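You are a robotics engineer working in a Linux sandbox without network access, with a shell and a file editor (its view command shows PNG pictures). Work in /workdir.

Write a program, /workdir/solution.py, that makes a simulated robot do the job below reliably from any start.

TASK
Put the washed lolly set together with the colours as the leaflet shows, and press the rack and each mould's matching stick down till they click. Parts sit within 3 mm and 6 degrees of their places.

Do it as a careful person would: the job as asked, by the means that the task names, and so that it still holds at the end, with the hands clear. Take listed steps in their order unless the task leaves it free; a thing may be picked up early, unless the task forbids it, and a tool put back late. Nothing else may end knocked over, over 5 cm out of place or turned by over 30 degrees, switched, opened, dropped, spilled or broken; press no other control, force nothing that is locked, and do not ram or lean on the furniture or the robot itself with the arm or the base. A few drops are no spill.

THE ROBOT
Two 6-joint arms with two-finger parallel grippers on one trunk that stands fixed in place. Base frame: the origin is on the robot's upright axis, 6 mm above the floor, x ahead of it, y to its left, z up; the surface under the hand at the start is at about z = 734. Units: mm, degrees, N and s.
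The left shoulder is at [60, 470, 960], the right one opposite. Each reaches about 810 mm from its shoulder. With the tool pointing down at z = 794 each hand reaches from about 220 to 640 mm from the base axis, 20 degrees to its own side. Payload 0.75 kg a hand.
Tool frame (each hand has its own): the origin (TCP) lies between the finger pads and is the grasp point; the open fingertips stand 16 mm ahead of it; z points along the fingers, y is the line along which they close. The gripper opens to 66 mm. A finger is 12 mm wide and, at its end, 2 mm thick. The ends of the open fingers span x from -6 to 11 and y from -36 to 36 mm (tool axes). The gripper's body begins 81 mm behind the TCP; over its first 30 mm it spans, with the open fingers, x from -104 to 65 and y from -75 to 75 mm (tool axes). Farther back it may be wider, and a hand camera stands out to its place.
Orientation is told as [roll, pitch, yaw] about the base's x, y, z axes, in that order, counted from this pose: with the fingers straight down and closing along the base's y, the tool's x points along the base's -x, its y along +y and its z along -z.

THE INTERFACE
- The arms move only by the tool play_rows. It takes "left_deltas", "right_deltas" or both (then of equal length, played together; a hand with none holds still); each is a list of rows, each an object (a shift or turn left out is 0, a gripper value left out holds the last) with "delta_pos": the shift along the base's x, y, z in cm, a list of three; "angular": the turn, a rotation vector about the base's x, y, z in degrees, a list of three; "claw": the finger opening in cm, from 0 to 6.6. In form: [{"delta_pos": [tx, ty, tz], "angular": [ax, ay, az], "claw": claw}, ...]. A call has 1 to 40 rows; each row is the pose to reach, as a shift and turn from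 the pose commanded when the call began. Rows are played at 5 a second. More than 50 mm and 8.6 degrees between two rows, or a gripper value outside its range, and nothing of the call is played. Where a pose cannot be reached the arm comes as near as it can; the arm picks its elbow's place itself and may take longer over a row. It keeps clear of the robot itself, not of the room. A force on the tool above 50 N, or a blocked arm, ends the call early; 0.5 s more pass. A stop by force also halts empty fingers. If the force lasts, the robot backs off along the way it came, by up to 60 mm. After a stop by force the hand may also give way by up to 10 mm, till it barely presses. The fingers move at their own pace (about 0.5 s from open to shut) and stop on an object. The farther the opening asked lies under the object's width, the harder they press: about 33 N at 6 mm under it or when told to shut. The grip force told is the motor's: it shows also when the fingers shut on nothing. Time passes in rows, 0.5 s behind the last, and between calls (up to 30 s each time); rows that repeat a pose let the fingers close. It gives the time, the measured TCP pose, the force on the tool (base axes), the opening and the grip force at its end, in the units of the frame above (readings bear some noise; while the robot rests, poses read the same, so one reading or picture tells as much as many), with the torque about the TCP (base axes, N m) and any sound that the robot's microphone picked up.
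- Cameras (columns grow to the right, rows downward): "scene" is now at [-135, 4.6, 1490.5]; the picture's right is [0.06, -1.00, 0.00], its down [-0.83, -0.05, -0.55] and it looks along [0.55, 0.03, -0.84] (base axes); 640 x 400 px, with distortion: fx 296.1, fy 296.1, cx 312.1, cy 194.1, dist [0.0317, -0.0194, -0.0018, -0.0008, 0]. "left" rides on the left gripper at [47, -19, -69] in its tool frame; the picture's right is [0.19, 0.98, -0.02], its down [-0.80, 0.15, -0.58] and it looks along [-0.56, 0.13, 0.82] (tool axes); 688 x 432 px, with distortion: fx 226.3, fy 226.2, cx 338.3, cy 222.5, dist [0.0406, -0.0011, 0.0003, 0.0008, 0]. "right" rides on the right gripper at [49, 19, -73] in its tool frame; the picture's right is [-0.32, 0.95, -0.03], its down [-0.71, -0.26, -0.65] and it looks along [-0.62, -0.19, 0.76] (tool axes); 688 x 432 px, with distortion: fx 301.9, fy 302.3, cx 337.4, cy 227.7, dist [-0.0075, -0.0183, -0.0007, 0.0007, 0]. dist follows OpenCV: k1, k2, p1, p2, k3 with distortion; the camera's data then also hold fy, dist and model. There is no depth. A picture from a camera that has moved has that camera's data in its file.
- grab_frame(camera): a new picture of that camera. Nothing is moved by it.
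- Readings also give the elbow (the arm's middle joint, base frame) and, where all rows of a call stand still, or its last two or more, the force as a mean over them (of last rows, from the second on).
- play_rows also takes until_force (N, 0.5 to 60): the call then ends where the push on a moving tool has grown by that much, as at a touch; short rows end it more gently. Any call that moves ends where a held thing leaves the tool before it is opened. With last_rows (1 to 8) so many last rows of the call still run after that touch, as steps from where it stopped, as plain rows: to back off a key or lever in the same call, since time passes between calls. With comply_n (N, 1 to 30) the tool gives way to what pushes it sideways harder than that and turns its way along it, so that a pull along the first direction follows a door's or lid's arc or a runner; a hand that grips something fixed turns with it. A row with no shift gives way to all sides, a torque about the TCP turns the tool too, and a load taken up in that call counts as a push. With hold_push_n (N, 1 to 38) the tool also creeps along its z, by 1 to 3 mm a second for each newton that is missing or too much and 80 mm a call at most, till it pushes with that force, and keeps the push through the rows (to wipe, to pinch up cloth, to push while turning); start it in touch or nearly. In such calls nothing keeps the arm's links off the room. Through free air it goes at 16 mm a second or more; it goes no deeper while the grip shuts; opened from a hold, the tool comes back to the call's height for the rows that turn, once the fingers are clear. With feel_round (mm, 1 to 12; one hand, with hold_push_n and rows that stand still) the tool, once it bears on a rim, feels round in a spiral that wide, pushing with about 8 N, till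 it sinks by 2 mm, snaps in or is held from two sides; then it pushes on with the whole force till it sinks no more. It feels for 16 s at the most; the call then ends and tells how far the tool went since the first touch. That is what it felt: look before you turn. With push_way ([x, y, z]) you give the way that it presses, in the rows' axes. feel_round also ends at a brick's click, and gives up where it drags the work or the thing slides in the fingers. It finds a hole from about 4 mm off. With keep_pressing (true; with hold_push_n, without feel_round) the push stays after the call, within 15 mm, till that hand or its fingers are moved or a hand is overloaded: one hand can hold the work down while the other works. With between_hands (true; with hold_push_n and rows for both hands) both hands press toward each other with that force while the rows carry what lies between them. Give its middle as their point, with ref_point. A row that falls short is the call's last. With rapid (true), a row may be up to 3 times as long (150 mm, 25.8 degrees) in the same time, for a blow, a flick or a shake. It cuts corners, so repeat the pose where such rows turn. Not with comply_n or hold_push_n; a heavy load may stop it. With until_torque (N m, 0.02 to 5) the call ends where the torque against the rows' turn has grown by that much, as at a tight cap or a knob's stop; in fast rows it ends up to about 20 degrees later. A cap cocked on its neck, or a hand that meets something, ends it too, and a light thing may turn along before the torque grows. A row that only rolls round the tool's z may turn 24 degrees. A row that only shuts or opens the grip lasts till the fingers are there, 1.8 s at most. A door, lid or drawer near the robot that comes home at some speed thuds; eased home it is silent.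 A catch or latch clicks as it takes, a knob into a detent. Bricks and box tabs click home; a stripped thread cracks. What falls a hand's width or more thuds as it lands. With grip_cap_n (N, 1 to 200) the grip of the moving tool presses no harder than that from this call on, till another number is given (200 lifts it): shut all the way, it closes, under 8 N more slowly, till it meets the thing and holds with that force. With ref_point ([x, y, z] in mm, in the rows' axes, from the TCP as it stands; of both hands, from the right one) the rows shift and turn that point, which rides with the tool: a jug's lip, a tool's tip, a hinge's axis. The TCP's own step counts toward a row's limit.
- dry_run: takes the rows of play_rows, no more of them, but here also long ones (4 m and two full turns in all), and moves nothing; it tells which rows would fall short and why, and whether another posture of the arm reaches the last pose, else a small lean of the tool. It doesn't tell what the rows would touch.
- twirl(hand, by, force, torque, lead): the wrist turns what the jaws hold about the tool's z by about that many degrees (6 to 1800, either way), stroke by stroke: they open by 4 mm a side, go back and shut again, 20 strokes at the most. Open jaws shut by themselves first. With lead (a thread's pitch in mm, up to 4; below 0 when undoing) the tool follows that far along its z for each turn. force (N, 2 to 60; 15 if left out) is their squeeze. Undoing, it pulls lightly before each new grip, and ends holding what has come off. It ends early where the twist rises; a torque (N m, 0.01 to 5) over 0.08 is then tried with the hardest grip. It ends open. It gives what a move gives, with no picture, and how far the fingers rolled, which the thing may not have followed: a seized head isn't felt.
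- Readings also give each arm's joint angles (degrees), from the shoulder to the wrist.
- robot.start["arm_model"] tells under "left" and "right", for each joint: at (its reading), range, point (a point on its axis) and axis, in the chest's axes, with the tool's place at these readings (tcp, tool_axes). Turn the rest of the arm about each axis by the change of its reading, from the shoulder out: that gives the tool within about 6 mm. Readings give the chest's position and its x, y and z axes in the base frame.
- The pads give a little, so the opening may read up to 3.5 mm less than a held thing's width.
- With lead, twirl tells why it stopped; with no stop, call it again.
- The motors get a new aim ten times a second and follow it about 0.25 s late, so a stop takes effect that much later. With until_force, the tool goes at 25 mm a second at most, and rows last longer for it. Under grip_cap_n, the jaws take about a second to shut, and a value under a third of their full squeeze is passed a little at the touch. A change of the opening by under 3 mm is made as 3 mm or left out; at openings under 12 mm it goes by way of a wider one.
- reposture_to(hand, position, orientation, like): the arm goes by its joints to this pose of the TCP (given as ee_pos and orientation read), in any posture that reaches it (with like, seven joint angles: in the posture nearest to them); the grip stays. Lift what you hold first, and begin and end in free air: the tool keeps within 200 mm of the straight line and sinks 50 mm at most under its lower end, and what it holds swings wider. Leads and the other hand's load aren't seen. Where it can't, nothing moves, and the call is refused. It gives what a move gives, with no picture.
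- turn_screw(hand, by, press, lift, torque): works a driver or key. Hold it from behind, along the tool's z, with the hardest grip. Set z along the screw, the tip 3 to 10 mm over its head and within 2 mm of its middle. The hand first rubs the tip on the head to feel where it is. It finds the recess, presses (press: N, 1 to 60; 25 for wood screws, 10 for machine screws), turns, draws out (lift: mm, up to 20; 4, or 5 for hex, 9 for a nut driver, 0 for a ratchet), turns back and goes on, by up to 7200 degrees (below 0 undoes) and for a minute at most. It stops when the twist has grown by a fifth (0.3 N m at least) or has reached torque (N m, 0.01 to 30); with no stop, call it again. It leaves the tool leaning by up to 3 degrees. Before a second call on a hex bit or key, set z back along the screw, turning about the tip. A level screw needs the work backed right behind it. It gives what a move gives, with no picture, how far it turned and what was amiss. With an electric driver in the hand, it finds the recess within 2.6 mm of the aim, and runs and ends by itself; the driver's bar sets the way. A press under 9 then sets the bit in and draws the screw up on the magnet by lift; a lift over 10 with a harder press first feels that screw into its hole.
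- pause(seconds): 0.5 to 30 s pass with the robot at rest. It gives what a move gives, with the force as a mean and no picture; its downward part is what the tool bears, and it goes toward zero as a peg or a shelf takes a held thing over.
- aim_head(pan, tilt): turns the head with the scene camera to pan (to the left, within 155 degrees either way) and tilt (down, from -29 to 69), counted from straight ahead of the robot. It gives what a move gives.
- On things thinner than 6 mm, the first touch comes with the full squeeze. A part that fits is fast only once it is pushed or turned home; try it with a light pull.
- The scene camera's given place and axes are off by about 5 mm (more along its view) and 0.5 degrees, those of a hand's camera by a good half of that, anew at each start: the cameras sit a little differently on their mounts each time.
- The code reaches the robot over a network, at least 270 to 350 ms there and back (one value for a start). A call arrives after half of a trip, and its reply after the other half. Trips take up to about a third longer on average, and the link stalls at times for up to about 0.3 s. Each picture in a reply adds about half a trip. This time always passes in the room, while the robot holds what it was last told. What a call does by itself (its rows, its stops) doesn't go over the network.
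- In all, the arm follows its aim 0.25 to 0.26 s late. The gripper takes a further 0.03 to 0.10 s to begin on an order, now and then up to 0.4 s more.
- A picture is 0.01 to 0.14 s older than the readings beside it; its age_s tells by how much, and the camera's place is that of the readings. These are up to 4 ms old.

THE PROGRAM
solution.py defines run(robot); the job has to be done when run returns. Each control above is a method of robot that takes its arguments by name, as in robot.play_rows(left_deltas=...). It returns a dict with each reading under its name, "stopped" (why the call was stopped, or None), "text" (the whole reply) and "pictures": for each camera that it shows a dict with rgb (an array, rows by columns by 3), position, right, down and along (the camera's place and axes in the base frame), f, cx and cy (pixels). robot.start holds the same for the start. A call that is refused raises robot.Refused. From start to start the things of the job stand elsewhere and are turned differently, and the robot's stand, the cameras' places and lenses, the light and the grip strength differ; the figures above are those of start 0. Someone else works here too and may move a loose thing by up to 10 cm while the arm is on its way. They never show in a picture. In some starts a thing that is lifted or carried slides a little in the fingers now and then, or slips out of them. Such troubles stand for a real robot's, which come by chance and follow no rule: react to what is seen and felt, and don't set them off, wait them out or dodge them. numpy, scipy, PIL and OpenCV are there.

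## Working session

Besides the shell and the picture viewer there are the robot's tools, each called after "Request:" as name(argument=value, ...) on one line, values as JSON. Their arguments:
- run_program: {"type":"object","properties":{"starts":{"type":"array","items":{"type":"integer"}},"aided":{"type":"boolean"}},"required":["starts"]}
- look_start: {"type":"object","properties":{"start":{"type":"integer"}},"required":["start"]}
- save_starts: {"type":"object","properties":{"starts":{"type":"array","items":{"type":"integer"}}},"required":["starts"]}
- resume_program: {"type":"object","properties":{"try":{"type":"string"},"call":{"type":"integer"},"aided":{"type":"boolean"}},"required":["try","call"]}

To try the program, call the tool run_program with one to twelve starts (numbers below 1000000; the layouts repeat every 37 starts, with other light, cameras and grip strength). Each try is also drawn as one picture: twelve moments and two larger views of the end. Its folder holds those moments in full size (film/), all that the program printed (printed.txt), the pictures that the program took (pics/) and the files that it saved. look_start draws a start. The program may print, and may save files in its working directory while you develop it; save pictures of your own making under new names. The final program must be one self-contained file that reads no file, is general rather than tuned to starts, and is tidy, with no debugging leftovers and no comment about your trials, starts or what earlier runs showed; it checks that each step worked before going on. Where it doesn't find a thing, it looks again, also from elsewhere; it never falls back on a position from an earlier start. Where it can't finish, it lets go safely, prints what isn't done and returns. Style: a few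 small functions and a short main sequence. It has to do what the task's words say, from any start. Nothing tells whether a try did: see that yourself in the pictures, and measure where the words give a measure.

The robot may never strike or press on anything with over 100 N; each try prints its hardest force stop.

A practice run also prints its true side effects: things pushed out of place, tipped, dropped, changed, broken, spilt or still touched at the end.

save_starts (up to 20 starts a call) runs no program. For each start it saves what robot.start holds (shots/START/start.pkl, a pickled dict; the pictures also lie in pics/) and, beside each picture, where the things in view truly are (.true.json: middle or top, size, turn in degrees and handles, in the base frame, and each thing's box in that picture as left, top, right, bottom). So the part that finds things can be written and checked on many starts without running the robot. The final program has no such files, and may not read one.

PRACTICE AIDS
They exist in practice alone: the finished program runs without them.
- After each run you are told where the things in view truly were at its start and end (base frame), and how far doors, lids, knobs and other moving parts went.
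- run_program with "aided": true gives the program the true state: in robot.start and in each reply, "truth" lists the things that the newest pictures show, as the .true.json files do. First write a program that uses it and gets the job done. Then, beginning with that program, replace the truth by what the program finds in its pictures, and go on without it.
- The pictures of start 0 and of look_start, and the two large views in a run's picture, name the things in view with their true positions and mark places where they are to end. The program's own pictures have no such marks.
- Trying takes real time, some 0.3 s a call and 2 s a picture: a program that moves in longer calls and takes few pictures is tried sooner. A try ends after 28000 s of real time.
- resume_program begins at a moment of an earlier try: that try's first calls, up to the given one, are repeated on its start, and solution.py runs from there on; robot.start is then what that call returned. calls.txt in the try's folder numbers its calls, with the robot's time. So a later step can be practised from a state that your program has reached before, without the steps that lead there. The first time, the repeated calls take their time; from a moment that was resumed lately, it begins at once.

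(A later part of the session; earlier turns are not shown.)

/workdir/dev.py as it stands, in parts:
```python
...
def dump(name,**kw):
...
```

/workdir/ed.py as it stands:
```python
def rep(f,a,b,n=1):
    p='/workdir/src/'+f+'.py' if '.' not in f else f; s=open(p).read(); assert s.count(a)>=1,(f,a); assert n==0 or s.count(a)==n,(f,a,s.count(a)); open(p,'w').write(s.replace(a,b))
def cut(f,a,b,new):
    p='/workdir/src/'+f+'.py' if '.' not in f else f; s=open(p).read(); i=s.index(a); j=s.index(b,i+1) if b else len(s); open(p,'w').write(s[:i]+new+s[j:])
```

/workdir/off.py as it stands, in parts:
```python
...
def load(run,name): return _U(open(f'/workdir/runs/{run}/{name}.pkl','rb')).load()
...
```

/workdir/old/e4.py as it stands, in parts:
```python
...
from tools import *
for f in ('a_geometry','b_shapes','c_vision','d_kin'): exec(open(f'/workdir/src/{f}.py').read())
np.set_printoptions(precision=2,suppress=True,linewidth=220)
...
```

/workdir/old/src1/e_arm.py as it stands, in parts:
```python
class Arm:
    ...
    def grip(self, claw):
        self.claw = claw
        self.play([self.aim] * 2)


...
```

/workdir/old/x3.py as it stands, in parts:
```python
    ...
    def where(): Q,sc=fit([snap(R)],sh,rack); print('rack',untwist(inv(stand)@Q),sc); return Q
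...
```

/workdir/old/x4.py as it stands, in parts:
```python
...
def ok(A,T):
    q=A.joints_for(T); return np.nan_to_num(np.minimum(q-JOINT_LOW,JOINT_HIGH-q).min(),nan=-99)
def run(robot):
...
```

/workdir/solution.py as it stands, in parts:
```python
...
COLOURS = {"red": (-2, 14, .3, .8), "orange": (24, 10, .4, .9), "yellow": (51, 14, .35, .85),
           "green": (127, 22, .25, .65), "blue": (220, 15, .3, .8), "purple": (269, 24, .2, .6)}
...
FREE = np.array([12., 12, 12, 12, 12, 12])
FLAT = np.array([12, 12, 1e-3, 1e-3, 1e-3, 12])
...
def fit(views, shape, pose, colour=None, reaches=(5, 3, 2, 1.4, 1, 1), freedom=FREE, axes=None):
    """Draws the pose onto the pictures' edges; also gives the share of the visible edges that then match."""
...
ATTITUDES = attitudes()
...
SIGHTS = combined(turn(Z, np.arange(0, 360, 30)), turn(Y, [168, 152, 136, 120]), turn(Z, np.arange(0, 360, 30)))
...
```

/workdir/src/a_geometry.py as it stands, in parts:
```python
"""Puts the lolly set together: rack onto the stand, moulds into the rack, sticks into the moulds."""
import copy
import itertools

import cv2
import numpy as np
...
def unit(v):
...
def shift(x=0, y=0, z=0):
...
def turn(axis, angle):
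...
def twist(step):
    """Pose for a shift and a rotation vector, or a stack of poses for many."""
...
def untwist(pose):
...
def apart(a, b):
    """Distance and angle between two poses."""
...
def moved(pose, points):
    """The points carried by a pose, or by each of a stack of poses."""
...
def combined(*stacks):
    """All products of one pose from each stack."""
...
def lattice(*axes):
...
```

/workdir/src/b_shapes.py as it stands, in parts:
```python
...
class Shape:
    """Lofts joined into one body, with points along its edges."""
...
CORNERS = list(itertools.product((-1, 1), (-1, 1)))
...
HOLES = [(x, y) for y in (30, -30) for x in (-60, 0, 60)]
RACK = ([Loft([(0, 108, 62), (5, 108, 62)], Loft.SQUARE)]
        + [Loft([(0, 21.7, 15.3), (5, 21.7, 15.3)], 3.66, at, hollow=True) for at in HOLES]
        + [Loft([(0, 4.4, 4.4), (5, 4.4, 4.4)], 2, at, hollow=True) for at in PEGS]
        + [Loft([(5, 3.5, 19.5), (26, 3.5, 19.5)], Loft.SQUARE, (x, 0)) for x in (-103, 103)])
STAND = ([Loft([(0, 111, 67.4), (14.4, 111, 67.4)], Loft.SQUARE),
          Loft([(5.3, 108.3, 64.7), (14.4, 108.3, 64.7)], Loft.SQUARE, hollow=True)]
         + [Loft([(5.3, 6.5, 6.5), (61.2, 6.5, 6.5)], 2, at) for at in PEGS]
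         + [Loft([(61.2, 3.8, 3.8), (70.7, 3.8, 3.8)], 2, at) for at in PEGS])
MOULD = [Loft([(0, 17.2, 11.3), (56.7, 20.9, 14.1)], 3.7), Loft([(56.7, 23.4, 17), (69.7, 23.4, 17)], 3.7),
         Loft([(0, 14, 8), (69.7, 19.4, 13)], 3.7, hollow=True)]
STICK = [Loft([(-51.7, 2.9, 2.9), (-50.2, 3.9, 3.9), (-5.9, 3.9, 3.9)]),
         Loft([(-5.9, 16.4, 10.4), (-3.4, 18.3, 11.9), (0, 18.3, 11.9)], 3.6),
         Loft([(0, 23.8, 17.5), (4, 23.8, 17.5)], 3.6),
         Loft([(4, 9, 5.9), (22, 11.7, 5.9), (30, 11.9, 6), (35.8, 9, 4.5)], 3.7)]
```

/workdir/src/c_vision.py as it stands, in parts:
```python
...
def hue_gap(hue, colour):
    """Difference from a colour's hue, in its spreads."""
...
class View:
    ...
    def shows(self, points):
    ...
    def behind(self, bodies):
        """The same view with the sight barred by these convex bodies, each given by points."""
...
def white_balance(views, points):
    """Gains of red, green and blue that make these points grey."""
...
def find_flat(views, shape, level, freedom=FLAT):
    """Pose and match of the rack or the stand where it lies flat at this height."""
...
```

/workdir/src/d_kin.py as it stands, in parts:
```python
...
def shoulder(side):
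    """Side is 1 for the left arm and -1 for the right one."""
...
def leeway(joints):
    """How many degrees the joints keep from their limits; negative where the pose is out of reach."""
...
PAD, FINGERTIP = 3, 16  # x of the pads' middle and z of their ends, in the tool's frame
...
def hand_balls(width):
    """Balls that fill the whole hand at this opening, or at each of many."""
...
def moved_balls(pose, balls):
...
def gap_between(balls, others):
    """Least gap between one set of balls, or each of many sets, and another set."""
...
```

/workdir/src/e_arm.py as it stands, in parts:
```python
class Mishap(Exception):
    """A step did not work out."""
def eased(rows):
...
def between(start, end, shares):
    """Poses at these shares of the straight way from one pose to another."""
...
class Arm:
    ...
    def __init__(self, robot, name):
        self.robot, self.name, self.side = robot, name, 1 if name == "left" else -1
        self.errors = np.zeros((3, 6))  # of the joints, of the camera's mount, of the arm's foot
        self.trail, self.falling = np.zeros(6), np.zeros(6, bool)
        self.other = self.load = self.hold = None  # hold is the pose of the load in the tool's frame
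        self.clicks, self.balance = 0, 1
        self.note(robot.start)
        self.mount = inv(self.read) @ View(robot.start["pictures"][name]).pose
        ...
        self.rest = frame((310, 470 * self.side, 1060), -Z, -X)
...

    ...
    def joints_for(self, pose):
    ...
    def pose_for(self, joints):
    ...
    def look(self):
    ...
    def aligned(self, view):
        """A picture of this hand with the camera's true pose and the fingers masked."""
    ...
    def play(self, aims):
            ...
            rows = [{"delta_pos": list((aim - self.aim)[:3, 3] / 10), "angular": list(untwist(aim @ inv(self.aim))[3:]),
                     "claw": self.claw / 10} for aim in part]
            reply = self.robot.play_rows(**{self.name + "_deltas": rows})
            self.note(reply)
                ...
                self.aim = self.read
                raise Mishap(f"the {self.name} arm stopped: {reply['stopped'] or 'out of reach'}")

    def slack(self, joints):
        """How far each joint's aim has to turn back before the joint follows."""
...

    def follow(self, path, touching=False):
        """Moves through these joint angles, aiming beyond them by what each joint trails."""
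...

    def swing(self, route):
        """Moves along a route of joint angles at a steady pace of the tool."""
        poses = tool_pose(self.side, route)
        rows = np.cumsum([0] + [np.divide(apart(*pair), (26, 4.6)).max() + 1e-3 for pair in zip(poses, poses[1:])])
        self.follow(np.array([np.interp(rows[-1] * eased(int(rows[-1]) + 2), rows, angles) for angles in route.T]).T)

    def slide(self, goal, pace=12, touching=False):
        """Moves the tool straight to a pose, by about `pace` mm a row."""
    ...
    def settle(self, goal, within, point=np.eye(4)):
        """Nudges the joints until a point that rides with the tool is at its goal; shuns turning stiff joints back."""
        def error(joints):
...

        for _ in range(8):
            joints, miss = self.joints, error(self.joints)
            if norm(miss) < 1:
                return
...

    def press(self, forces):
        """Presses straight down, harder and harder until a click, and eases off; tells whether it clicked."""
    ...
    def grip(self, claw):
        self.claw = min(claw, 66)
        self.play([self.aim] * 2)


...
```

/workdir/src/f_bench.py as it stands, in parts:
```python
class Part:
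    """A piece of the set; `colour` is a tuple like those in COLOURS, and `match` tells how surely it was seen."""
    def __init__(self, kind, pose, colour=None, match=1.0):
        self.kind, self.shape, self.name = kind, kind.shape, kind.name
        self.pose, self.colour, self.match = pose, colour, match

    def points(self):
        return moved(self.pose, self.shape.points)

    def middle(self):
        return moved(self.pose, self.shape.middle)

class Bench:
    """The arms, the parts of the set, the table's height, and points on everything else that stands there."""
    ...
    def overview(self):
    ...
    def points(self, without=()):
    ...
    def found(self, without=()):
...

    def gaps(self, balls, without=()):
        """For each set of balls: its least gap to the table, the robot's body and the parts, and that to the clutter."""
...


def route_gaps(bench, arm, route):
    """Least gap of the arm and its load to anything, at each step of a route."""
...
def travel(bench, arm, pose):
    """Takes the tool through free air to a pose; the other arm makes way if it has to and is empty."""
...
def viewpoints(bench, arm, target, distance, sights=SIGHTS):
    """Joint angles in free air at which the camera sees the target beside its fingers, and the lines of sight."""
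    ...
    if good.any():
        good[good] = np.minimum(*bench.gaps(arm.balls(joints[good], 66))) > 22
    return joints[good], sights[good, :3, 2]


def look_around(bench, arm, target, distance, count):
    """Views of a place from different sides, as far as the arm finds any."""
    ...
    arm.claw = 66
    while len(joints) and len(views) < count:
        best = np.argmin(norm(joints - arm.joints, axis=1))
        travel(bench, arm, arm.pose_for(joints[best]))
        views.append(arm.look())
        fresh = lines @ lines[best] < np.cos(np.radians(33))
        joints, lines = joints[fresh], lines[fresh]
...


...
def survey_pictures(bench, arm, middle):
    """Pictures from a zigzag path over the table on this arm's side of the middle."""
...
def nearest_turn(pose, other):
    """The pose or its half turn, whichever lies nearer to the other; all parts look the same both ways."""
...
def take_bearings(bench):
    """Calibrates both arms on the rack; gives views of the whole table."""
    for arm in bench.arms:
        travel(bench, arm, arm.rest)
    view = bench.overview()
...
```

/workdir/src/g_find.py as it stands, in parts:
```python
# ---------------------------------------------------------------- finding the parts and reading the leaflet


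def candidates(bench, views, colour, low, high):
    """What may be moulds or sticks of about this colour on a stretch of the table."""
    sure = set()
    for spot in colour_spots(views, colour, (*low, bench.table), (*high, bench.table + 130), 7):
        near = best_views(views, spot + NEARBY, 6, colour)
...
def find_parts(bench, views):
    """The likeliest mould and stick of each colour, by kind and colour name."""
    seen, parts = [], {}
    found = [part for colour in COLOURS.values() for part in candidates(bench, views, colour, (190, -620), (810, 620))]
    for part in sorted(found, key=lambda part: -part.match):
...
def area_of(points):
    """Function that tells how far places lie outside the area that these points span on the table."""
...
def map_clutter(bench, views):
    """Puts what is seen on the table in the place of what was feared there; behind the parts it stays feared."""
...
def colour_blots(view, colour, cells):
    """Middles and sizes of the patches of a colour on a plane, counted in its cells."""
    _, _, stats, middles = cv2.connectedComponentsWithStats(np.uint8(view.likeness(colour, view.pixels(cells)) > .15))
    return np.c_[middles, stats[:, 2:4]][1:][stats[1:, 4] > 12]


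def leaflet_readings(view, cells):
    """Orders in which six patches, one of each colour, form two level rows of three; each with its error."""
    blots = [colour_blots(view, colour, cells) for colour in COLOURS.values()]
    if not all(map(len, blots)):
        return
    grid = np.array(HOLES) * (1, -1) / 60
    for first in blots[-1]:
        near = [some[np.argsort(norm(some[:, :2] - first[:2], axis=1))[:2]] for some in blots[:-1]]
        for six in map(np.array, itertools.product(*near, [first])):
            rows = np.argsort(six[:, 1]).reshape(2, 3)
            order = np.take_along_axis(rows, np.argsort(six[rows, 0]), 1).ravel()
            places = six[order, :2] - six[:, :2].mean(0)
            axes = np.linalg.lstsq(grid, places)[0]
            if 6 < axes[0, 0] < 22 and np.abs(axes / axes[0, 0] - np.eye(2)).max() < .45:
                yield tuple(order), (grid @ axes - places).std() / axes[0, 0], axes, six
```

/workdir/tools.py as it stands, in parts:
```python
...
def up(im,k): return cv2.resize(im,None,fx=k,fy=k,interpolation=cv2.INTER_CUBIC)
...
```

View /workdir/v/p.png

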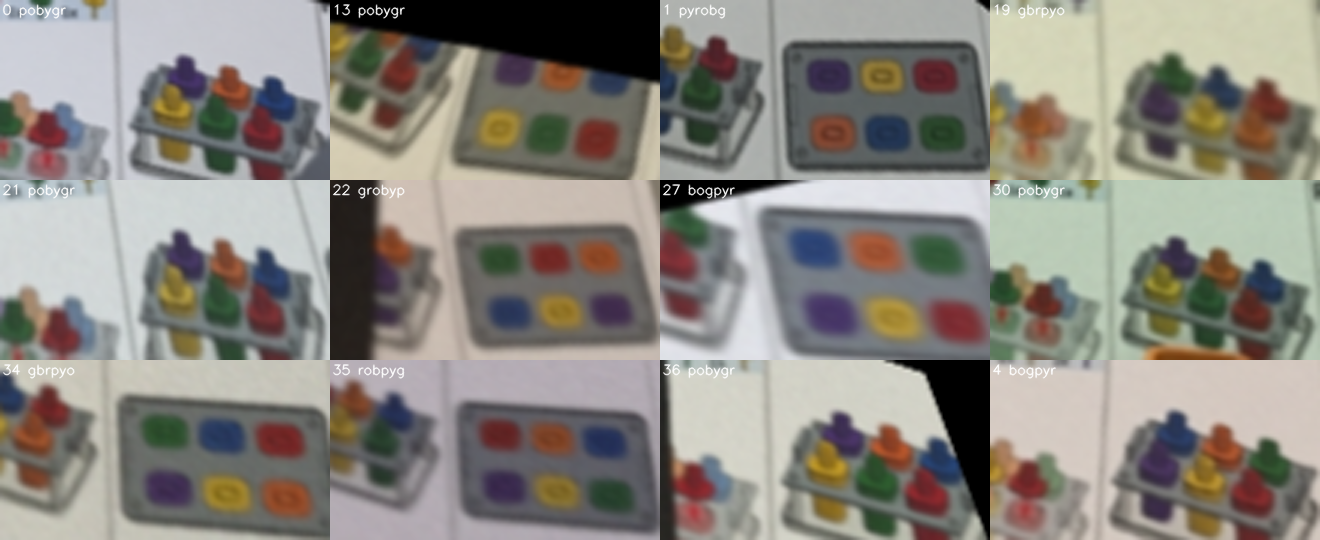

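```bash
cd /workdir && python - <<'E'
from ed import *
rep('a_geometry','import copy\nimport itertools\n','import copy\nimport itertools\nfrom collections import Counter\n')
rep('d_kin','nan=-1)','nan=-99)')
cut('g_find','def leaflet_readings',None,'''def leaflet_readings(view, cells):
    """Orders in which six patches on a plane, one of each colour, form two even rows of three."""
    blots, grid = [colour_blots(view, colour, cells) for colour in COLOURS.values()], np.multiply(HOLES, (1, -1)) / 60
    for last in blots[-1]:
        near = [some[np.argsort(norm(some - last, axis=1))[:2]] for some in blots[:-1]]
        for six in map(np.array, itertools.product(*near, [last])):
            rows = np.argsort(six[:, 1]).reshape(2, 3)
            order = np.take_along_axis(rows, np.argsort(six[rows, 0]), 1).ravel()
            places = six[order] - six.mean(0)
            axes = np.linalg.pinv(grid) @ places
            pitch = axes[0, 0]
            if 6 < pitch < 26 and np.abs(axes / pitch - np.eye(2)).max() < .45 and (grid @ axes - places).std() < .05 * pitch:
                yield tuple(list(COLOURS)[i] for i in order)


def read_leaflet(bench, views):
    """The colours of the six holes, back row first and from the left, as the leaflet behind the stand shows them."""
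    foot = bench.stand.pose[:3, 3] + 190 * X
    cells = foot + lattice([0], np.arange(350, -350, -1.5), np.arange(180, -40, -1.5))[0].transpose(1, 0, 2)
    votes = Counter()
    for some in itertools.chain([views], (look_around(bench, arm, foot + (0, -80, 50), 330, 3) for arm in bench.arms)):
        votes.update(order for view in some for order in set(leaflet_readings(view, cells)))
        print('leaflet', votes)  # dev
        for order, count in votes.most_common(1):
            if count >= max(2, .7 * sum(votes.values())):
                return order
    raise Mishap("the leaflet can't be read")


def among_parts(bench, views, part):
    """The views with the sight barred by the other moulds and sticks."""
    bodies = [moved(other.pose, other.shape.core[half]) for other in bench.found([part]) if other.colour
              for half in (other.shape.core[:, 2] < -8, other.shape.core[:, 2] >= -8)]
    return [view.behind(bodies) for view in views]


def confirm(bench, part, views, freedom=FLAT):
    """Corrects the pose of a part that should be about where it is thought to be."""
    shape = part.kind.top if part.placed else part.shape
    pose, match = fit(among_parts(bench, views, part), shape, part.pose, part.colour, (8, 5, 4, 3, 1.9, 1.5, 1.5),
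                      freedom, shift(*part.middle()))
    print('  see', part.name, len(views), round(match, 2), untwist(inv(part.pose) @ pose), REC.n)  # dev
    if match < (.38 if np.less(apart(pose, part.pose), (3, 6)).all() else .6):
        part.match = 0
        raise Mishap(f"the {part.name} is not where it was")
    bench.update(part, pose)


def recognise(bench, part, views, low, high):
    """Pose and match of what looks most like the part within a box."""
    views, best = among_parts(bench, views, part), (part.pose, 0.0)
    if views and not part.colour:
        return max((find_flat(views, part.shape, level, FREE) for level in (bench.table, part.pose[2, 3])),
                   key=lambda found: found[1])
    for seen in candidates(bench, views, part.colour, low, high) if views else ():
        if seen.kind is part.kind and abs(hue_gap(seen.colour[0], part.colour)) < .9 and seen.match > best[1]:
            best = seen.pose, seen.match
        if best[1] > .72:
            break
    return best


def search(bench, part):
    """Looks for a part where it was, then round there from higher up, then all over the table."""
    enough = .5 if part.colour else .72
    for distance, count, span in ((190, 3, 70), (330, 4, 190)) if part.pose is not None else ():
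        place = part.middle() if bench.holder(part) else np.r_[part.middle()[:2], bench.table + 30]
        place[2] += 60 * (part.placed or bench.rack.placed and area_of(bench.rack.points())(place[None])[0] < 0)
        arm = min((arm for arm in bench.arms if not arm.load), key=lambda arm: norm(shoulder(arm.side) - place))
        views = look_around(bench, arm, place, distance + 70 * (not part.colour), count)
        pose, match = recognise(bench, part, views, place - (span, span, 90), place + (span, span, 90))
        print('  search', part.name, len(views), round(match, 2), pose[:3, 3], pose[:3, 2], REC.n)  # dev
        if match > enough + .08 * (apart(pose, part.pose)[0] > 15):
            return bench.update(part, pose)
    views = [arm.aligned(view) for arm in bench.arms if not arm.load
             for view in survey_pictures(bench, arm, bench.middle)]
    pose, match = recognise(bench, part, views, *WHOLE_TABLE)
    print('  survey', part.name, len(views), round(match, 2), REC.n)  # dev
    if match < enough:
        raise Mishap(f"the {part.name} can't be found")
    bench.update(part, pose)
    part.match = match


''')
rep('g_find','''"""Middles and sizes of the patches''','''"""Middles of the patches''')
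rep('g_find','np.c_[middles, stats[:, 2:4]][1:]','middles[1:]')
rep('g_find','''reading the leaflet


''','''reading the leaflet

WHOLE_TABLE = (190, -620, 700), (810, 620, 870)


''')
rep('g_find','(190, -620), (810, 620))','*WHOLE_TABLE)')
rep('g_find','on a stretch of the table."""','within a box."""')
rep('g_find','(*low, bench.table), (*high, bench.table + 130), 7)','(*low[:2], max(low[2], bench.table)), high, 7)')
rep('f_bench','''        self.pose, self.colour, self.match = pose, colour, match
''','''        self.pose, self.colour, self.match = pose, colour, match
        self.base = self.seat = None  # the part that it belongs on, and its pose in that part's frame
        self.placed, self.tried = False, []

    def homes(self):
        return self.base.pose @ self.seat @ turn(Z, [0, 180])
''')
rep('f_bench','''    def gaps(self''','''    def holder(self, part):
        return next((arm for arm in self.arms if arm.load is part), None)

    def update(self, part, pose):
        """Notes where a part has been seen; what is fixed to the rack goes with it."""
        part.pose, part.match = pose if part.pose is None else nearest_turn(pose, part.pose), 1.0
        if self.holder(part):
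            self.holder(part).hold = inv(self.holder(part).pose) @ part.pose
        if part is self.rack and part.placed:
            self.stand.pose = part.pose @ inv(part.seat)
            for other in self.parts:
                if other.placed and other.base is part:
                    other.pose = other.homes()[0]

    def gaps(self''')
rep('f_bench','''    for arm in bench.arms:
        pictures.append([*survey_pictures(bench, arm, rack[1, 3]), ''','''    bench.middle = rack[1, 3]
    for arm in bench.arms:
        pictures.append([*survey_pictures(bench, arm, bench.middle), ''')
rep('f_bench','''        good[good] = np.minimum(*bench.gaps(arm.balls(joints[good], 66))) > 22
''','''        balls = arm.balls(joints[good], 66)
        good[good] = (np.minimum(*bench.gaps(balls)) > 22) & (not arm.other.load or gap_between(balls, arm.other.balls()) > 30)
''')
rep('f_bench','''    while len(joints) and len(views) < count:
''','''    if not arm.other.load and gap_between(np.array([[*target, distance]]), arm.other.balls()) < -60:
        travel(bench, arm.other, arm.other.rest)
    while len(joints) and len(views) < count:
''')
rep('f_bench','np.argmin(norm(joints - arm.joints, axis=1))','np.argmin(norm(joints - arm.joints, axis=1) + 150 * lines[:, 2])')
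rep('f_bench','np.cos(np.radians(33))','np.cos(np.radians(24))')
rep('e_arm','''        for _ in range(8):
            joints, miss = self.joints, error(self.joints)
''','''        trail = self.trail.copy()
        for _ in range(8):
            joints, miss = self.joints, error(self.joints)
            if apart(self.pose_for(joints + self.trail - trail), self.pose)[0] > 14:
                self.trail = trail
                raise Mishap(f"something is in the {self.name} hand's way")
''')
rep('e_arm','''    def slack(self''','''            if self.load and self.width < 2.5:
                raise Mishap(f"the {self.load.name} has slipped out")

    def slack(self''')
rep('e_arm','''or 'out of reach'}")

''','''or 'out of reach'}")
''')
rep('e_arm','"claw": self.claw / 10}','"claw": min(self.claw, 66) / 10}')
rep('e_arm','self.claw = min(claw, 66)','self.claw = claw')
E
cat > src/h_grasp.py <<'E'
# ---------------------------------------------------------------- grasping and carrying

APPROACH = twist(np.outer([0, -12, -25, -60], np.r_[Z, 0, 0, 0]))  # the hand's way in to a grasp, backwards
SPARE = 16  # by this much the fingers open wider than what they take


def grips(point, rolls, tilts, depth, width, cost, ideal=0, seats=False):
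    """Grasps of a point: rolled about the part's axis, and tilted from that axis about the line of closing."""
    return [(shift(*point) @ turn(Z, roll) @ turn(Y, 180 + tilt) @ shift(-PAD, 0, depth - FINGERTIP), width,
             cost + (0 if ideal is None else ((abs(tilt) - ideal) / 20) ** 2), seats and abs(tilt) <= 50)
            for roll in rolls for tilt in tilts]


class Kind:
    """A kind of part: its shape, what shows of it when seated, how far over its seat it is free, and its grasps."""

    def __init__(self, name, shape, top=None, rise=0, grasps=(), rests=None):
        self.name, self.shape, self.top, self.rise, self.rests = name, shape, top or shape, rise, rests
        self.grasps, self.widths, self.costs, self.seats = [np.array(column) for column in zip(*grasps)] or [None] * 4


def rack_kind(s):
    tabs = [grips((x * s, 0, 16), (90, 270), range(-50, 51, 5), 7, 7 * s, 0, seats=True) for x in (-103, 103)]
    return Kind("rack", Shape(RACK, s, 4), None, 30, sum(tabs, []))


def mould_kind(s):
    grasps = []
    for rolls, collar, body, cost in (((0, 180), 34, 26, 0), ((90, 270), 47, 38.5, 3)):
        grasps += grips((0, 0, 64.5 * s), rolls, range(-80, 81, 10), 5.5, collar * s, cost, seats=True)
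        grasps += grips((0, 0, 33 * s), rolls, range(-180, 180, 15), 8, body * s, cost + 3, None)
    return Kind("mould", Shape(MOULD, s), Shape(MOULD, s, 58), 84 * s, grasps, turn(Z, np.arange(0, 360, 30)))


def stick_kind(s):
    grasps = grips((0, 0, 19 * s), (0, 180), range(-100, 101, 10), 9, 12 * s, 0, seats=True)
    tilts = np.outer((-1, 1), (60, 75, 90, 105, 120, 135, 150, 170)).ravel()
    for z, cost in ((-18, .5), (-28, 0), (-40, 2)):
        grasps += grips((0, 0, z * s), range(0, 360, 20), tilts, 7, 8 * s, cost, 100)
    rests = combined(turn(Z, np.arange(0, 360, 45)), [turn(X, 112), turn(X, -112), turn(Y, 120), turn(Y, -120),
                                                      turn(Y, 65), turn(Y, -65)])
    return Kind("stick", Shape(STICK, s), Shape(STICK, s, 2), 68 * s, grasps, rests)


def strain(joints):
    """Cost of a posture: it grows near the joints' limits."""
    room = leeway(joints)
    return np.where(room > 0, 40 / (np.abs(room) + 4), np.inf)


def reach_costs(bench, arm, poses, widths, lift, without=()):
    """Cost of coming in to each tool pose with open fingers, and of lifting from there; infinite where it can't."""
    joints = arm.joints_for(np.concatenate([poses @ APPROACH[:, None], [shift(*lift) @ poses]]))
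    costs = strain(joints).max(0)
    good = np.isfinite(costs)
    if good.any():
        known, clutter = (gaps.min(0) for gaps in bench.gaps(arm.balls(joints[:-1, good], widths[good] + SPARE), without))
        costs[good] += np.where(known > -1, 16 / (np.abs(known + 1) + 1), np.inf) + (8 - clutter).clip(0)
    return costs


def lift_of(part):
    """The way out for a part: along its own axis where it stands in something, else straight up."""
    return (part.pose[:3, 2] if part.pose[2, 2] > .8 else Z) * 60


def picking_costs(bench, arm, part):
    """Cost of each grasp of a part as it lies; grasps like those tried in vain cost more."""
    poses = part.pose @ part.kind.grasps
    tried = sum(6 * np.exp(-np.square((poses - pose) * (2, 2, 2, .05)).sum((1, 2))) for pose in part.tried)
    return reach_costs(bench, arm, poses, part.kind.widths, lift_of(part)) + part.kind.costs + tried


def placing_costs(bench, arm, part, goals, grasps, widths):
    """Cost of bringing a part to each of the goals with each of the grasps."""
    costs = reach_costs(bench, arm, combined(goals, grasps), np.tile(widths, len(goals)) - SPARE / 2,
                        part.kind.rise * Z, [part])
    return costs.reshape(len(goals), -1)


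def seating_costs(bench, arm, part):
    """Cost of seating a part with each of its grasps."""
    kind, costs = part.kind, np.full(len(part.kind.grasps), np.inf)
    costs[kind.seats] = placing_costs(bench, arm, part, part.homes(), kind.grasps[kind.seats], kind.widths[kind.seats]).min(0)
    return costs + kind.costs


def plan_meeting(bench, giver, part, grasp, width):
    """Cost of handing over a part that is held by this grasp, its pose for that, and the taker's grasp."""
    taker, kind, best = giver.other, part.kind, (np.inf, None, None)
    poses = combined(shift(410, 0, bench.table + 195), ATTITUDES, turn(Z, [0, 180]), shift(*-part.shape.middle))
    giving, onward = giver.joints_for(poses @ grasp @ APPROACH[::3, None]), seating_costs(bench, taker, part)
    hand = moved_balls(grasp, hand_balls(width + SPARE))
    room = gap_between(moved_balls(kind.grasps @ APPROACH[:, None], hand_balls(kind.widths + SPARE)), hand).min(0)
    onward += np.where(room > 5, 30 / np.maximum(room, 5), np.inf)
    for index in np.argsort(onward)[:min(4, np.isfinite(onward).sum())]:
        taking = taker.joints_for(poses @ kind.grasps[index] @ APPROACH[::3, None])
        costs = onward[index] + sum(strain(joints).max(0) + norm(np.nan_to_num(joints[0] - arm.joints), axis=1) / 100
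                                    for arm, joints in ((giver, giving), (taker, taking)))
        for i in np.argsort(costs)[:40]:
            if costs[i] >= best[0]:
                break
            balls = np.concatenate([giver.balls(giving[:, i], 66), taker.balls(taking[:, i], 66)])
            if np.min(bench.gaps(balls, [part])) > 20:
                best = costs[i], poses[i], index
    return best


def plan_fetch(bench, part):
    """Cost, arm and grasp for picking a part up so that this arm or, after handing over, the other can seat it."""
    plans = []
    for arm in bench.arms:
        costs = picking_costs(bench, arm, part)
        direct = costs + seating_costs(bench, arm, part)
        plans.append((direct.min(), arm, direct.argmin(), False))
        for index in np.argsort(costs)[:5]:
            if costs[index] + 12 < min(plan[0] for plan in plans):
                meeting = plan_meeting(bench, arm, part, part.kind.grasps[index], part.kind.widths[index])
                plans.append((costs[index] + 6 + meeting[0], arm, index, True))
                if meeting[0] < np.inf:
                    break
    return min(plans, key=lambda plan: plan[0])


def take(bench, arm, part, index):
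    """Closes the fingers on a part, and checks on the way in that it is still there."""
    grasp, width, giver = part.kind.grasps[index], part.kind.widths[index], bench.holder(part)
    arm.claw, views = width + SPARE, [giver.look()] if giver else []
    part.tried.append(part.pose @ grasp)
    travel(bench, arm, part.pose @ grasp @ APPROACH[-1])
    for stage in (APPROACH[-2], APPROACH[0]):
        views.append(arm.look())
        confirm(bench, part, *((views, FREE) if giver else (views[-1:], FLAT)))
        arm.slide(part.pose @ grasp @ stage, 9)
    arm.settle(part.pose @ grasp, (1.3, 1.3, 1.3, 2, 2, 2))
    arm.grip(0)
    slip = untwist(inv(arm.pose) @ part.pose @ grasp)
    print('  shut', arm.name, part.name, arm.width, round(width, 1), slip, REC.n, REC.t)  # dev
    if not max(width - 7, 3) < arm.width < width + 3:
        part.match = 0
        raise Mishap(f"the fingers have missed the {part.name}")
    arm.load, arm.hold, arm.grasp = part, twist(slip * (1, 0, 1, 0, 1, 0)) @ inv(grasp), index


def let_go(arm):
    arm.load = None
    arm.grip(arm.width + .8 * SPARE)
    back_off(arm)


def back_off(arm):
    """Draws an empty hand back along its fingers, and a loaded one up, as far as the arm can."""
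    goal = shift(*lift_of(arm.load)) @ arm.pose if arm.load else arm.pose @ APPROACH[-1]
    poses = between(arm.pose, goal, np.linspace(0, 1, 7))
    for pose in poses[np.cumprod(leeway(arm.joints_for(poses)) > -2, dtype=bool)][-1:]:
        arm.slide(pose)


def hand_over(bench, giver, part):
    cost, pose, index = plan_meeting(bench, giver, part, inv(giver.hold), giver.width)
    if cost == np.inf:
        raise Mishap(f"the {part.name} can't be handed over")
    print(' meet', round(cost, 1), index, pose[:3, 2])  # dev
    travel(bench, giver, pose @ inv(giver.hold))
    take(bench, giver.other, part, index)
    let_go(giver)


def resting_places(bench, part):
    """Poses in which a part can be put down on free spots of the table, out of the stand's way."""
    spots = lattice(range(330, 600, 20), range(-400, 401, 20), [bench.table + 15]).reshape(-1, 3)
    way = np.vstack([bench.stand.points(), bench.rack.points(), moved(WORKPLACE, bench.stand.shape.points)])
    room = np.min([cKDTree(bench.points([part])).query(spots)[0], bench.clutter.query(spots)[0], area_of(way)(spots)], 0)
    worth = room.clip(0, 65) - (bench.area(spots) + 20).clip(0) / 3 - norm(spots - part.middle(), axis=1) / 30
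    rests = part.kind.rests @ shift(*-part.shape.middle)
    rests[:, 2, 3] -= moved(rests, part.shape.points)[..., 2].min(1) + 14
    return combined([shift(*spot) for spot in spots[np.argsort(-worth)[:5]]], rests)


def set_aside(bench, part):
    """Puts a part, from the table or from the hand, down on a free spot."""
    if part.match < .7:
        search(bench, part)
    goals, kind = resting_places(bench, part), part.kind
    if not bench.holder(part):
        plans = []
        for arm in bench.arms:
            costs = picking_costs(bench, arm, part)
            few = np.argsort(costs)[:12]
            costs = costs[few] + placing_costs(bench, arm, part, goals, kind.grasps[few], kind.widths[few]).min(0)
            plans.append((costs.min(), arm, few[costs.argmin()]))
        pick_up(bench, part, *min(plans, key=lambda plan: plan[0]))
    arm = bench.holder(part)
    goal = easiest(bench, arm, goals)
    travel(bench, arm, shift(z=kind.rise) @ goal @ inv(arm.hold))
    arm.slide(shift(z=10) @ goal @ inv(arm.hold))
    arm.slide(goal @ inv(arm.hold), 4, touching=True)
    let_go(arm)
    part.match, part.tried = 0, []


def pick_up(bench, part, cost, arm, index):
    print(' pick', part.name, arm.name, round(cost, 1), index, (part.pose @ part.kind.grasps[index])[:3, 2:].T.ravel())  # dev
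    if cost == np.inf:
        part.match = 0
        raise Mishap(f"the {part.name} is out of the hands' reach")
    take(bench, arm, part, index)
    back_off(arm)


def easiest(bench, arm, goals):
    """The goal to which the arm can best bring its load as it holds it."""
    costs = placing_costs(bench, arm, arm.load, goals, inv(arm.hold), [arm.width])
    if costs.min() == np.inf:
        arm.grasp = None
        raise Mishap(f"the {arm.load.name} can't be put down as it is held")
    return goals[costs.argmin()]


E
cat > src/i_build.py <<'E'
# ---------------------------------------------------------------- putting the set together

WORKPLACE = shift(370, 0) @ turn(Z, -90)  # where both arms reach all six holes, with the back row away from the robot
PRESSES = range(4, 41, 4)


def watch(bench, arm, target, avoid):
    """Takes the free hand to where it sees a place from the side, clear of these balls."""
    joints, lines = viewpoints(bench, arm, target, 250)
    costs = norm(lines - unit(np.array([.4, -arm.side, -.7])), axis=1) * 200 + norm(joints - arm.joints, axis=1)
    if not len(costs):
        raise Mishap(f"the {arm.name} hand finds no place to watch from")
    arm.claw = 66
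    costs += 30 * (35 - gap_between(arm.balls(joints), avoid)).clip(0)
    travel(bench, arm, arm.pose_for(joints[costs.argmin()]))


def line_up(bench, arm, height, within):
    """Measures the load and what it goes on with both cameras, and brings it to this height over its seat."""
    part, views = arm.load, [arm.look(), arm.other.look()]
    confirm(bench, part.base, [view.behind([part.points()]) for view in views])
    confirm(bench, part, views, FREE)
    goal = shift(z=height) @ nearest_turn(part.homes()[0], part.pose)
    arm.slide(goal @ inv(arm.hold), 6)
    arm.settle(goal, within, arm.hold)
    return shift(z=-height) @ goal


def bring_over_seat(bench, part):
    """Fetches a part, hands it over if need be, and holds it over its seat while the other hand watches."""
    for known in (part.base, part):
        if known.match < .7:
            search(bench, known)
    if not bench.holder(part):
        *plan, passing = plan_fetch(bench, part)
        pick_up(bench, part, *plan)
        bench.holder(part).grasp = None if passing else plan[2]
    if bench.holder(part).grasp is None:
        hand_over(bench, bench.holder(part), part)
    arm = bench.holder(part)
    poses = twist(np.outer((0, part.kind.rise), np.r_[Z, 0, 0, 0])) @ easiest(bench, arm, part.homes()) @ inv(arm.hold)
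    watch(bench, arm.other, part.homes()[0, :3, 3] * (1, 1, 0) + (bench.table + 70 + 40 * bool(part.colour)) * Z,
          np.concatenate(arm.balls(arm.joints_for(poses))))
    travel(bench, arm, poses[1])
    return arm


def seat_rack(bench, rack):
    arm = bring_over_seat(bench, rack)
    line_up(bench, arm, 17, (1, 1, 2, 1, 1, .5))
    seat = line_up(bench, arm, 14, (.5, .5, 1.5, .7, .7, .25))
    for dx, dy in ((0, 0), *CORNERS):
        arm.slide(shift(2 * dx, 2 * dy, -2) @ seat @ inv(arm.hold), 3, touching=True)
        confirm(bench, rack, [arm.look(), arm.other.look()], FREE)
        print('  rack', untwist(inv(seat) @ rack.pose), arm.force)  # dev
        if norm(rack.points() - moved(seat, rack.shape.points), axis=1).max() < 6:
            let_go(arm)
            rack.placed, rack.pose = True, nearest_turn(seat, WORKPLACE)
            return confirm(bench, rack, [arm.look(), arm.other.look()], FREE)
    raise Mishap("the rack doesn't go onto the pegs")


def press_rack(bench, rack):
    """Presses the rack's middle with shut fingers until it has clicked."""
    if rack.match < .7:
        search(bench, rack)
    if sum(arm.clicks for arm in bench.arms):
        return
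    poses = combined(shift(z=5 * bench.scale), SIGHTS, shift(-PAD, 0, -FINGERTIP - 1))
    costs = np.array([reach_costs(bench, arm, rack.pose @ poses, np.full(len(poses), -SPARE), 0 * Z) + 20 * poses[:, 2, 2]
                      + norm(np.nan_to_num(arm.joints_for(rack.pose @ poses) - arm.joints), axis=1) / 100
                      for arm in bench.arms])
    if costs.min() == np.inf:
        raise Mishap("the rack's middle is out of reach")
    arm, touch = bench.arms[costs.min(1).argmin()], poses[costs.min(0).argmin()]
    travel(bench, arm, rack.pose @ touch @ APPROACH[-1])
    confirm(bench, rack, [arm.look()])
    arm.claw = 0
    arm.slide(shift(z=8) @ rack.pose @ touch)
    arm.slide(rack.pose @ touch, 4, touching=True)
    clicked = arm.clicks or arm.press(PRESSES)
    back_off(arm)
    if not clicked:
        rack.match = 0
        raise Mishap("the rack hasn't clicked")


def seat_mould(bench, mould):
    arm = bring_over_seat(bench, mould)
    seat = line_up(bench, arm, 66 * bench.scale, (1.5, 1.5, 3, 2, 2, 2))
    arm.slide(shift(z=18) @ seat @ inv(arm.hold), 8)
    arm.settle(shift(z=18) @ seat, (1.5, 1.5, 3, 2, 2, 2), arm.hold)
    arm.slide(shift(z=-3) @ seat @ inv(arm.hold), 5, touching=True)
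    print('  down', untwist(inv(seat) @ mould.pose), arm.force)  # dev
    if apart(mould.pose, seat)[0] > 8:
        raise Mishap(f"the {mould.name} doesn't go into its hole")
    let_go(arm)
    check_seated(bench, mould, [arm.look(), arm.other.look()])


def seat_stick(bench, stick):
    arm = bring_over_seat(bench, stick)
    seat, clicks = line_up(bench, arm, 62 * bench.scale, (2, 2, 3, 1.5, 1.5, 2)), arm.clicks
    arm.slide(shift(z=12) @ seat @ inv(arm.hold), 8)
    arm.settle(shift(z=11) @ seat, (.8, .8, 2, 1.5, 1.5, 1.5), arm.hold)
    arm.slide(shift(z=1) @ seat @ inv(arm.hold), 3, touching=True)
    print('  down', untwist(inv(seat) @ stick.pose), arm.force)  # dev
    clicked = arm.clicks > clicks or arm.press(PRESSES)
    print('  pressed', clicked, untwist(inv(seat) @ stick.pose), arm.force)  # dev
    let_go(arm)
    check_seated(bench, stick, [arm.look(), arm.other.look()], 3 if clicked else 1.2)


def check_seated(bench, part, views, tolerance=3):
    """Measures that a mould or stick sits in its place."""
    part.placed = True
    confirm(bench, bench.rack, views)
    confirm(bench, part, views, (12, 12, 12, 1, 1, 3))
    top = shift(z=part.shape.points[part.kind.top.wanted, 2].min())
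    miss = untwist(inv(nearest_turn(part.homes()[0], part.pose) @ top) @ part.pose @ top)
    print('SEATED', part.name, miss, REC.n, REC.t)  # dev
    if miss[2] > tolerance or norm(miss[:2]) > 3 or norm(miss[3:]) > 6:
        part.placed, part.match = False, 0
        raise Mishap(f"the {part.name} doesn't sit right")


def drag_paths(bench):
    """Ways over the table, as poses of the stand, to places nearer the workplace."""
    start, share = bench.stand.pose, np.linspace(0, 1, 12)
    swivel = untwist(inv(start) @ nearest_turn(WORKPLACE, start))[5].clip(-25, 25)
    places = lattice(range(350, 500, 20), range(-160, 161, 20), [start[2, 3]]).reshape(-1, 3)
    for place, angle, bend in itertools.product(places[bench.area(places) < -45], (0, swivel), (1, 3)):
        path = start @ turn(Z, angle * share)
        path[:, :2, 3] += np.c_[share, share ** bend] * (place - start[:3, 3])[:2]
        yield path


def plan_drag(bench):
    """The best way to bring the holes within both arms' reach, and the parts in that way; None if it isn't worth it."""
    def stretch(pose):
        holes = moved(pose, np.insert(HOLES, 2, 0, 1) * bench.scale)
        return np.mean([(norm((holes - shoulder(side))[:, :2], axis=1).max() - 590).clip(0) ** 2 / 900 for side in (1, -1)])

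    def swept(path, points):
        outside = (np.abs(moved(inv(path), points)[..., :2]) - bench.stand.shape.points.max(0)[:2]).max(-1)
        return np.sum(outside.min(0) < np.minimum(outside[0] - 2, 6))

    loose = [(part, moved(part.pose, part.shape.core)) for part in bench.found([bench.stand]) if not part.placed]
    clutter, best = bench.clutter.data[bench.clutter.data[:, 2] <= bench.table + 6], (stretch(bench.stand.pose) - 1.5, None)
    for path in sorted(drag_paths(bench), key=lambda path: stretch(path[-1])):
        if stretch(path[-1]) < best[0]:
            hit = [part for part, points in loose if swept(path, points)]
            cost = stretch(path[-1]) + 6 * len(hit) + swept(path, clutter) / 2
            best = min(best, (cost, (path, hit)), key=lambda plan: plan[0])
    return best[1]


def draw_near(bench, rack):
    """Slides the stand by a tab of the rack to where both arms reach it."""
    if rack.match < .7:
        search(bench, rack)
    path, in_the_way = plan_drag(bench) or (None, [])
    if path is None:
        return
    print(' drag', path[0, :2, 3], path[-1, :2, 3], [part.name for part in in_the_way])  # dev
    for part in in_the_way:
        attempt(bench, set_aside, part, 3)
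    path, kind, fixed = path @ rack.seat, rack.kind, [part for part in bench.parts if part.placed] + [bench.stand]
    costs = np.array([picking_costs(bench, arm, rack) + reach_costs(
        bench, arm, combined(path, kind.grasps), np.tile(kind.widths, len(path)), 0 * Z, fixed).reshape(len(path), -1).max(0)
        for arm in bench.arms])
    if costs.min() == np.inf:
        raise Mishap("the rack's tabs are out of reach")
    arm = bench.arms[costs.min(1).argmin()]
    take(bench, arm, rack, costs.min(0).argmin())
    try:
        arm.swing(arm.joints_for(shift(z=-1) @ path @ inv(arm.hold)), .4, touching=True)
    finally:
        let_go(arm)
        bench.update(rack, rack.pose)
    rack.tried = []
    search(bench, rack)


def recover(bench):
    """After a mishap: notes what has slipped out, and brings the hands clear."""
    for arm in bench.arms:
        part, arm.load = arm.load, None
        arm.grip(0 if part else max(arm.claw, arm.width + SPARE * (arm.claw == 0)))
        if part and arm.width > 2.5:
            arm.load = part
        elif part:
            part.match = 0
    for arm in sorted(bench.arms, key=lambda arm: bool(arm.load)):
        if route_gaps(bench, arm, arm.joints[None])[0] < 15:
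            back_off(arm)


def attempt(bench, step, part, tries=5):
    """Tries a step until it works; if it doesn't, leaves the hands empty. Tells whether it worked."""
    print('STEP', step.__name__, part.name, REC.n, REC.t); dump(f'at{REC.n}', bench=bench)  # dev
    for count in range(tries + 3):
        try:
            if count:
                recover(bench)
            if count < tries:
                if not (part.placed and step in (seat_rack, seat_mould, seat_stick)):
                    step(bench, part)
                return True
            if bench.holder(part):
                set_aside(bench, part)
            return False
        except Mishap as mishap:
            print(mishap)
            print('  ^MISHAP', REC.n, REC.t); dump(f'mis{REC.n}', bench=bench)  # dev
    raise Mishap(f"the {part.name} can't be put down")


E
cat > src/z_main.py <<'E'
# ---------------------------------------------------------------- the job


def look_at_everything(bench):
    """Finds the parts and what else stands there, and gives each part its seat as the leaflet shows."""
    rack, views = take_bearings(bench)
    dump('look', bench=bench, views=views, scene=bench.overview(), rack=rack)  # dev
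    understand(bench, rack, views)


def understand(bench, rack, views):
    scale, stand = bench.scale, Kind("stand", Shape(STAND, bench.scale, 4))
    pose, match = find_flat(views, stand.shape, bench.table)
    bench.stand, bench.rack = Part(stand, pose, None, match), Part(rack_kind(scale), rack)
    bench.rack.base, bench.rack.seat = bench.stand, shift(z=59.8 * scale)
    bench.mould, bench.stick = mould_kind(scale), stick_kind(scale)
    parts = find_parts(bench, views)
    bench.parts = [bench.stand, bench.rack, *parts.values()]
    print([(p.name, round(float(p.match), 2)) for p in bench.parts])  # dev
    bench.spread = bench.points()
    map_clutter(bench, views)
    order = read_leaflet(bench, views)
    bench.moulds, bench.sticks = ([parts[kind, name] for name in order] for kind in (bench.mould, bench.stick))
    for hole, mould, stick in zip(np.multiply(HOLES, scale), bench.moulds, bench.sticks):
        mould.base, mould.seat = bench.rack, shift(*hole, -51.7 * scale)
        stick.base, stick.seat = bench.rack, shift(*hole, 18 * scale)


def mount_rack(bench):
    rack = bench.rack
    for part in bench.found([bench.stand, rack]):
        if min(area_of(base.points())(part.points()).min() for base in (bench.stand, rack)) < -2:
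            attempt(bench, set_aside, part, 3)
    if not attempt(bench, seat_rack, rack, 8):
        raise Mishap("the rack is not on the stand")
    attempt(bench, draw_near, rack, 3)
    if not attempt(bench, press_rack, rack, 3):
        raise Mishap("the rack is not clicked home")
    search(bench, rack)


def fill(bench, step, parts):
    """Seats the parts row by row, the handiest first; those that fail get another turn when the rest are in."""
    for row in (parts[:3], parts[3:], parts, parts):
        waiting = [part for part in row if not part.placed]
        if waiting:
            attempt(bench, draw_near, bench.rack, 2)
        while waiting:
            waiting.sort(key=lambda part: np.inf if part.pose is None else
                         min(picking_costs(bench, arm, part).min() for arm in bench.arms))
            attempt(bench, step, waiting.pop(0), 4)


def run(robot):
    bench = Bench(robot)
    try:
        look_at_everything(bench)
        mount_rack(bench)
        fill(bench, seat_mould, bench.moulds)
        fill(bench, seat_stick, [stick for stick, mould in zip(bench.sticks, bench.moulds) if mould.placed])
    except Mishap as mishap:
        print("Stopped:", mishap)
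    recover(bench)
    for arm in bench.arms:
        travel(bench, arm, arm.rest)
    missing = [part.name for part in bench.parts[1:] if not part.placed]
    print("Not in place: " + ", ".join(missing) if missing else "The lolly set is put together.")
E
python - <<'E'
from ed import *
rep('f_bench','''    def holder(self''','''    def area(self, places):
        return area_of(self.spread)(places)

    def holder(self''')
rep('e_arm','def swing(self, route):','def swing(self, route, pace=1.0, touching=False):')
rep('e_arm','''(26, 4.6)).max() + 1e-3 for pair in zip(poses, poses[1:])])
        self.follow(np.array([np.interp(rows[-1] * eased(int(rows[-1]) + 2), rows, angles) for angles in route.T]).T)''','''(26, 4.6)).max() + 1e-3 for pair in zip(poses, poses[1:])])
        steps = rows[-1] * eased(int(rows[-1] / pace) + 2)
        self.follow(np.array([np.interp(steps, rows, angles) for angles in route.T]).T, touching)''')
rep('e_arm','self.other = self.load = self.hold = None','self.other = self.load = self.hold = self.grasp = None')
E
cat > t1.py <<'E'
from off import *
RUNS=sorted(os.path.basename(os.path.dirname(f)) for f in glob.glob('runs/02[01]*/look.pkl'))
import io,contextlib
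for run in RUNS[int(sys.argv[1])::2]:
    f=f'runs/{run}/bench.pkl'
    if not os.path.exists(f):
        d=load(run,'look'); b=d['bench']; V=d['views']; rack,st,_=pickle.load(open(f'runs/{run}/res.pkl','rb'))
        pts=moved(rack,lattice(np.arange(-80,81,10),[-54,-6,6,54],[5]).reshape(-1,3)*b.scale)
        for W in (V[:24],V[24:]):
            g=white_balance(W,pts)
            for v in W: v.balance=g
        class R: start=start(0)
        b.clutter=Bench(R).clutter
        with contextlib.redirect_stdout(io.StringIO()): understand(b,rack,V)
        pickle.dump(b,open(f,'wb'))
    b=pickle.load(open(f,'rb')); t=time.time()
    K={'rack':rack_kind(b.scale),'mould':mould_kind(b.scale),'stick':stick_kind(b.scale)}
    for p in b.parts[1:]: p.kind=K[p.kind.name]
    def show(p):
        if p.pose is None: return p.name[0]+'?'
        c,a,i,h=plan_fetch(b,p); return f"{p.name[0]}{a.name[0].upper()}{c:.0f}{'h'*h}"
    o=[run[9:]]+['ON:'+p.name for p in b.found([b.stand,b.rack]) if min(area_of(x.points())(p.points()).min() for x in (b.stand,b.rack))<-2]+[show(b.rack)]
    b.rack.placed=True; b.rack.pose=nearest_turn(b.rack.homes()[0],WORKPLACE); b.update(b.rack,b.rack.pose)
    for row in (b.moulds[:3],b.moulds[3:],b.sticks[:3],b.sticks[3:]):
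        pl=plan_drag(b)
        if pl:
            o.append(f"[{pl[0][-1,0,3]:.0f},{pl[0][-1,1,3]:.0f} {' '.join(p.name for p in pl[1])}]")
            for p in pl[1]: p.pose=resting_places(b,p)[0]; o.append(str(p.pose[:2,3].round()))
            b.update(b.rack,pl[0][-1]@b.rack.seat)
        row=list(row)
        while row:
            row.sort(key=lambda p:np.inf if p.pose is None else min(picking_costs(b,a,p).min() for a in b.arms)); p=row.pop(0); o.append(show(p)); p.placed=True; p.pose=p.homes()[0]
        o.append('|')
    print(' '.join(o),round(time.time()-t),flush=True)
E
export OMP_NUM_THREADS=1 OPENBLAS_NUM_THREADS=1; cp t1.py t7.py; (python t7.py 0 > a.txt 2>&1 & python t7.py 1 > b.txt 2>&1; wait); cat a.txt b.txt | tail -30
```

```text
                        ~~~~~~~~~~~~~~~~~~~~^^^^^^^^^^^^^^^^^^^^^^^^^^^^^
  File "scipy/spatial/transform/_rotation.pyx", line 1280, in scipy.spatial.transform._rotation.Rotation.from_rotvec
ValueError: Expected `rot_vec` to have shape (3,) or (N, 3), got (5, 84, 3)
Traceback (most recent call last):
  File "/workdir/t7.py", line 22, in <module>
    o=[run[9:]]+['ON:'+p.name for p in b.found([b.stand,b.rack]) if min(area_of(x.points())(p.points()).min() for x in (b.stand,b.rack))<-2]+[show(b.rack)]
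                                                                                                                                              ~~~~^^^^^^^^
  File "/workdir/t7.py", line 21, in show
    c,a,i,h=plan_fetch(b,p); return f"{p.name[0]}{a.name[0].upper()}{c:.0f}{'h'*h}"
            ~~~~~~~~~~^^^^^
  File "/workdir/src/h_grasp.py", line 113, in plan_fetch
    costs = picking_costs(bench, arm, part)
  File "/workdir/src/h_grasp.py", line 71, in picking_costs
    return reach_costs(bench, arm, poses, part.kind.widths, lift_of(part)) + part.kind.costs + tried
           ~~~~~~~~~~~^^^^^^^^^^^^^^^^^^^^^^^^^^^^^^^^^^^^^^^^^^^^^^^^^^^^
  File "/workdir/src/h_grasp.py", line 53, in reach_costs
    joints = arm.joints_for(np.concatenate([poses @ APPROACH[:, None], [shift(*lift) @ poses]]))
  File "/workdir/src/e_arm.py", line 44, in joints_for
    return joint_angles(self.side, inv(self.foot()) @ pose) - self.errors[0]
           ~~~~~~~~~~~~^^^^^^^^^^^^^^^^^^^^^^^^^^^^^^^^^^^^
  File "/workdir/src/d_kin.py", line 34, in joint_angles
    rest = np.swapaxes(turn(Z, pan) @ turn(Y, lift + bend), -1, -2) @ pose
                       ~~~~^^^^^^^^
  File "/workdir/src/a_geometry.py", line 31, in turn
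    return twist(np.multiply.outer(angle, np.r_[0, 0, 0, axis]))
  File "/workdir/src/a_geometry.py", line 38, in twist
    pose[..., :3, :3] = Rotation.from_rotvec(step[..., 3:], degrees=True).as_matrix()
                        ~~~~~~~~~~~~~~~~~~~~^^^^^^^^^^^^^^^^^^^^^^^^^^^^^
  File "scipy/spatial/transform/_rotation.pyx", line 1280, in scipy.spatial.transform._rotation.Rotation.from_rotvec
ValueError: Expected `rot_vec` to have shape (3,) or (N, 3), got (5, 84, 3)
```

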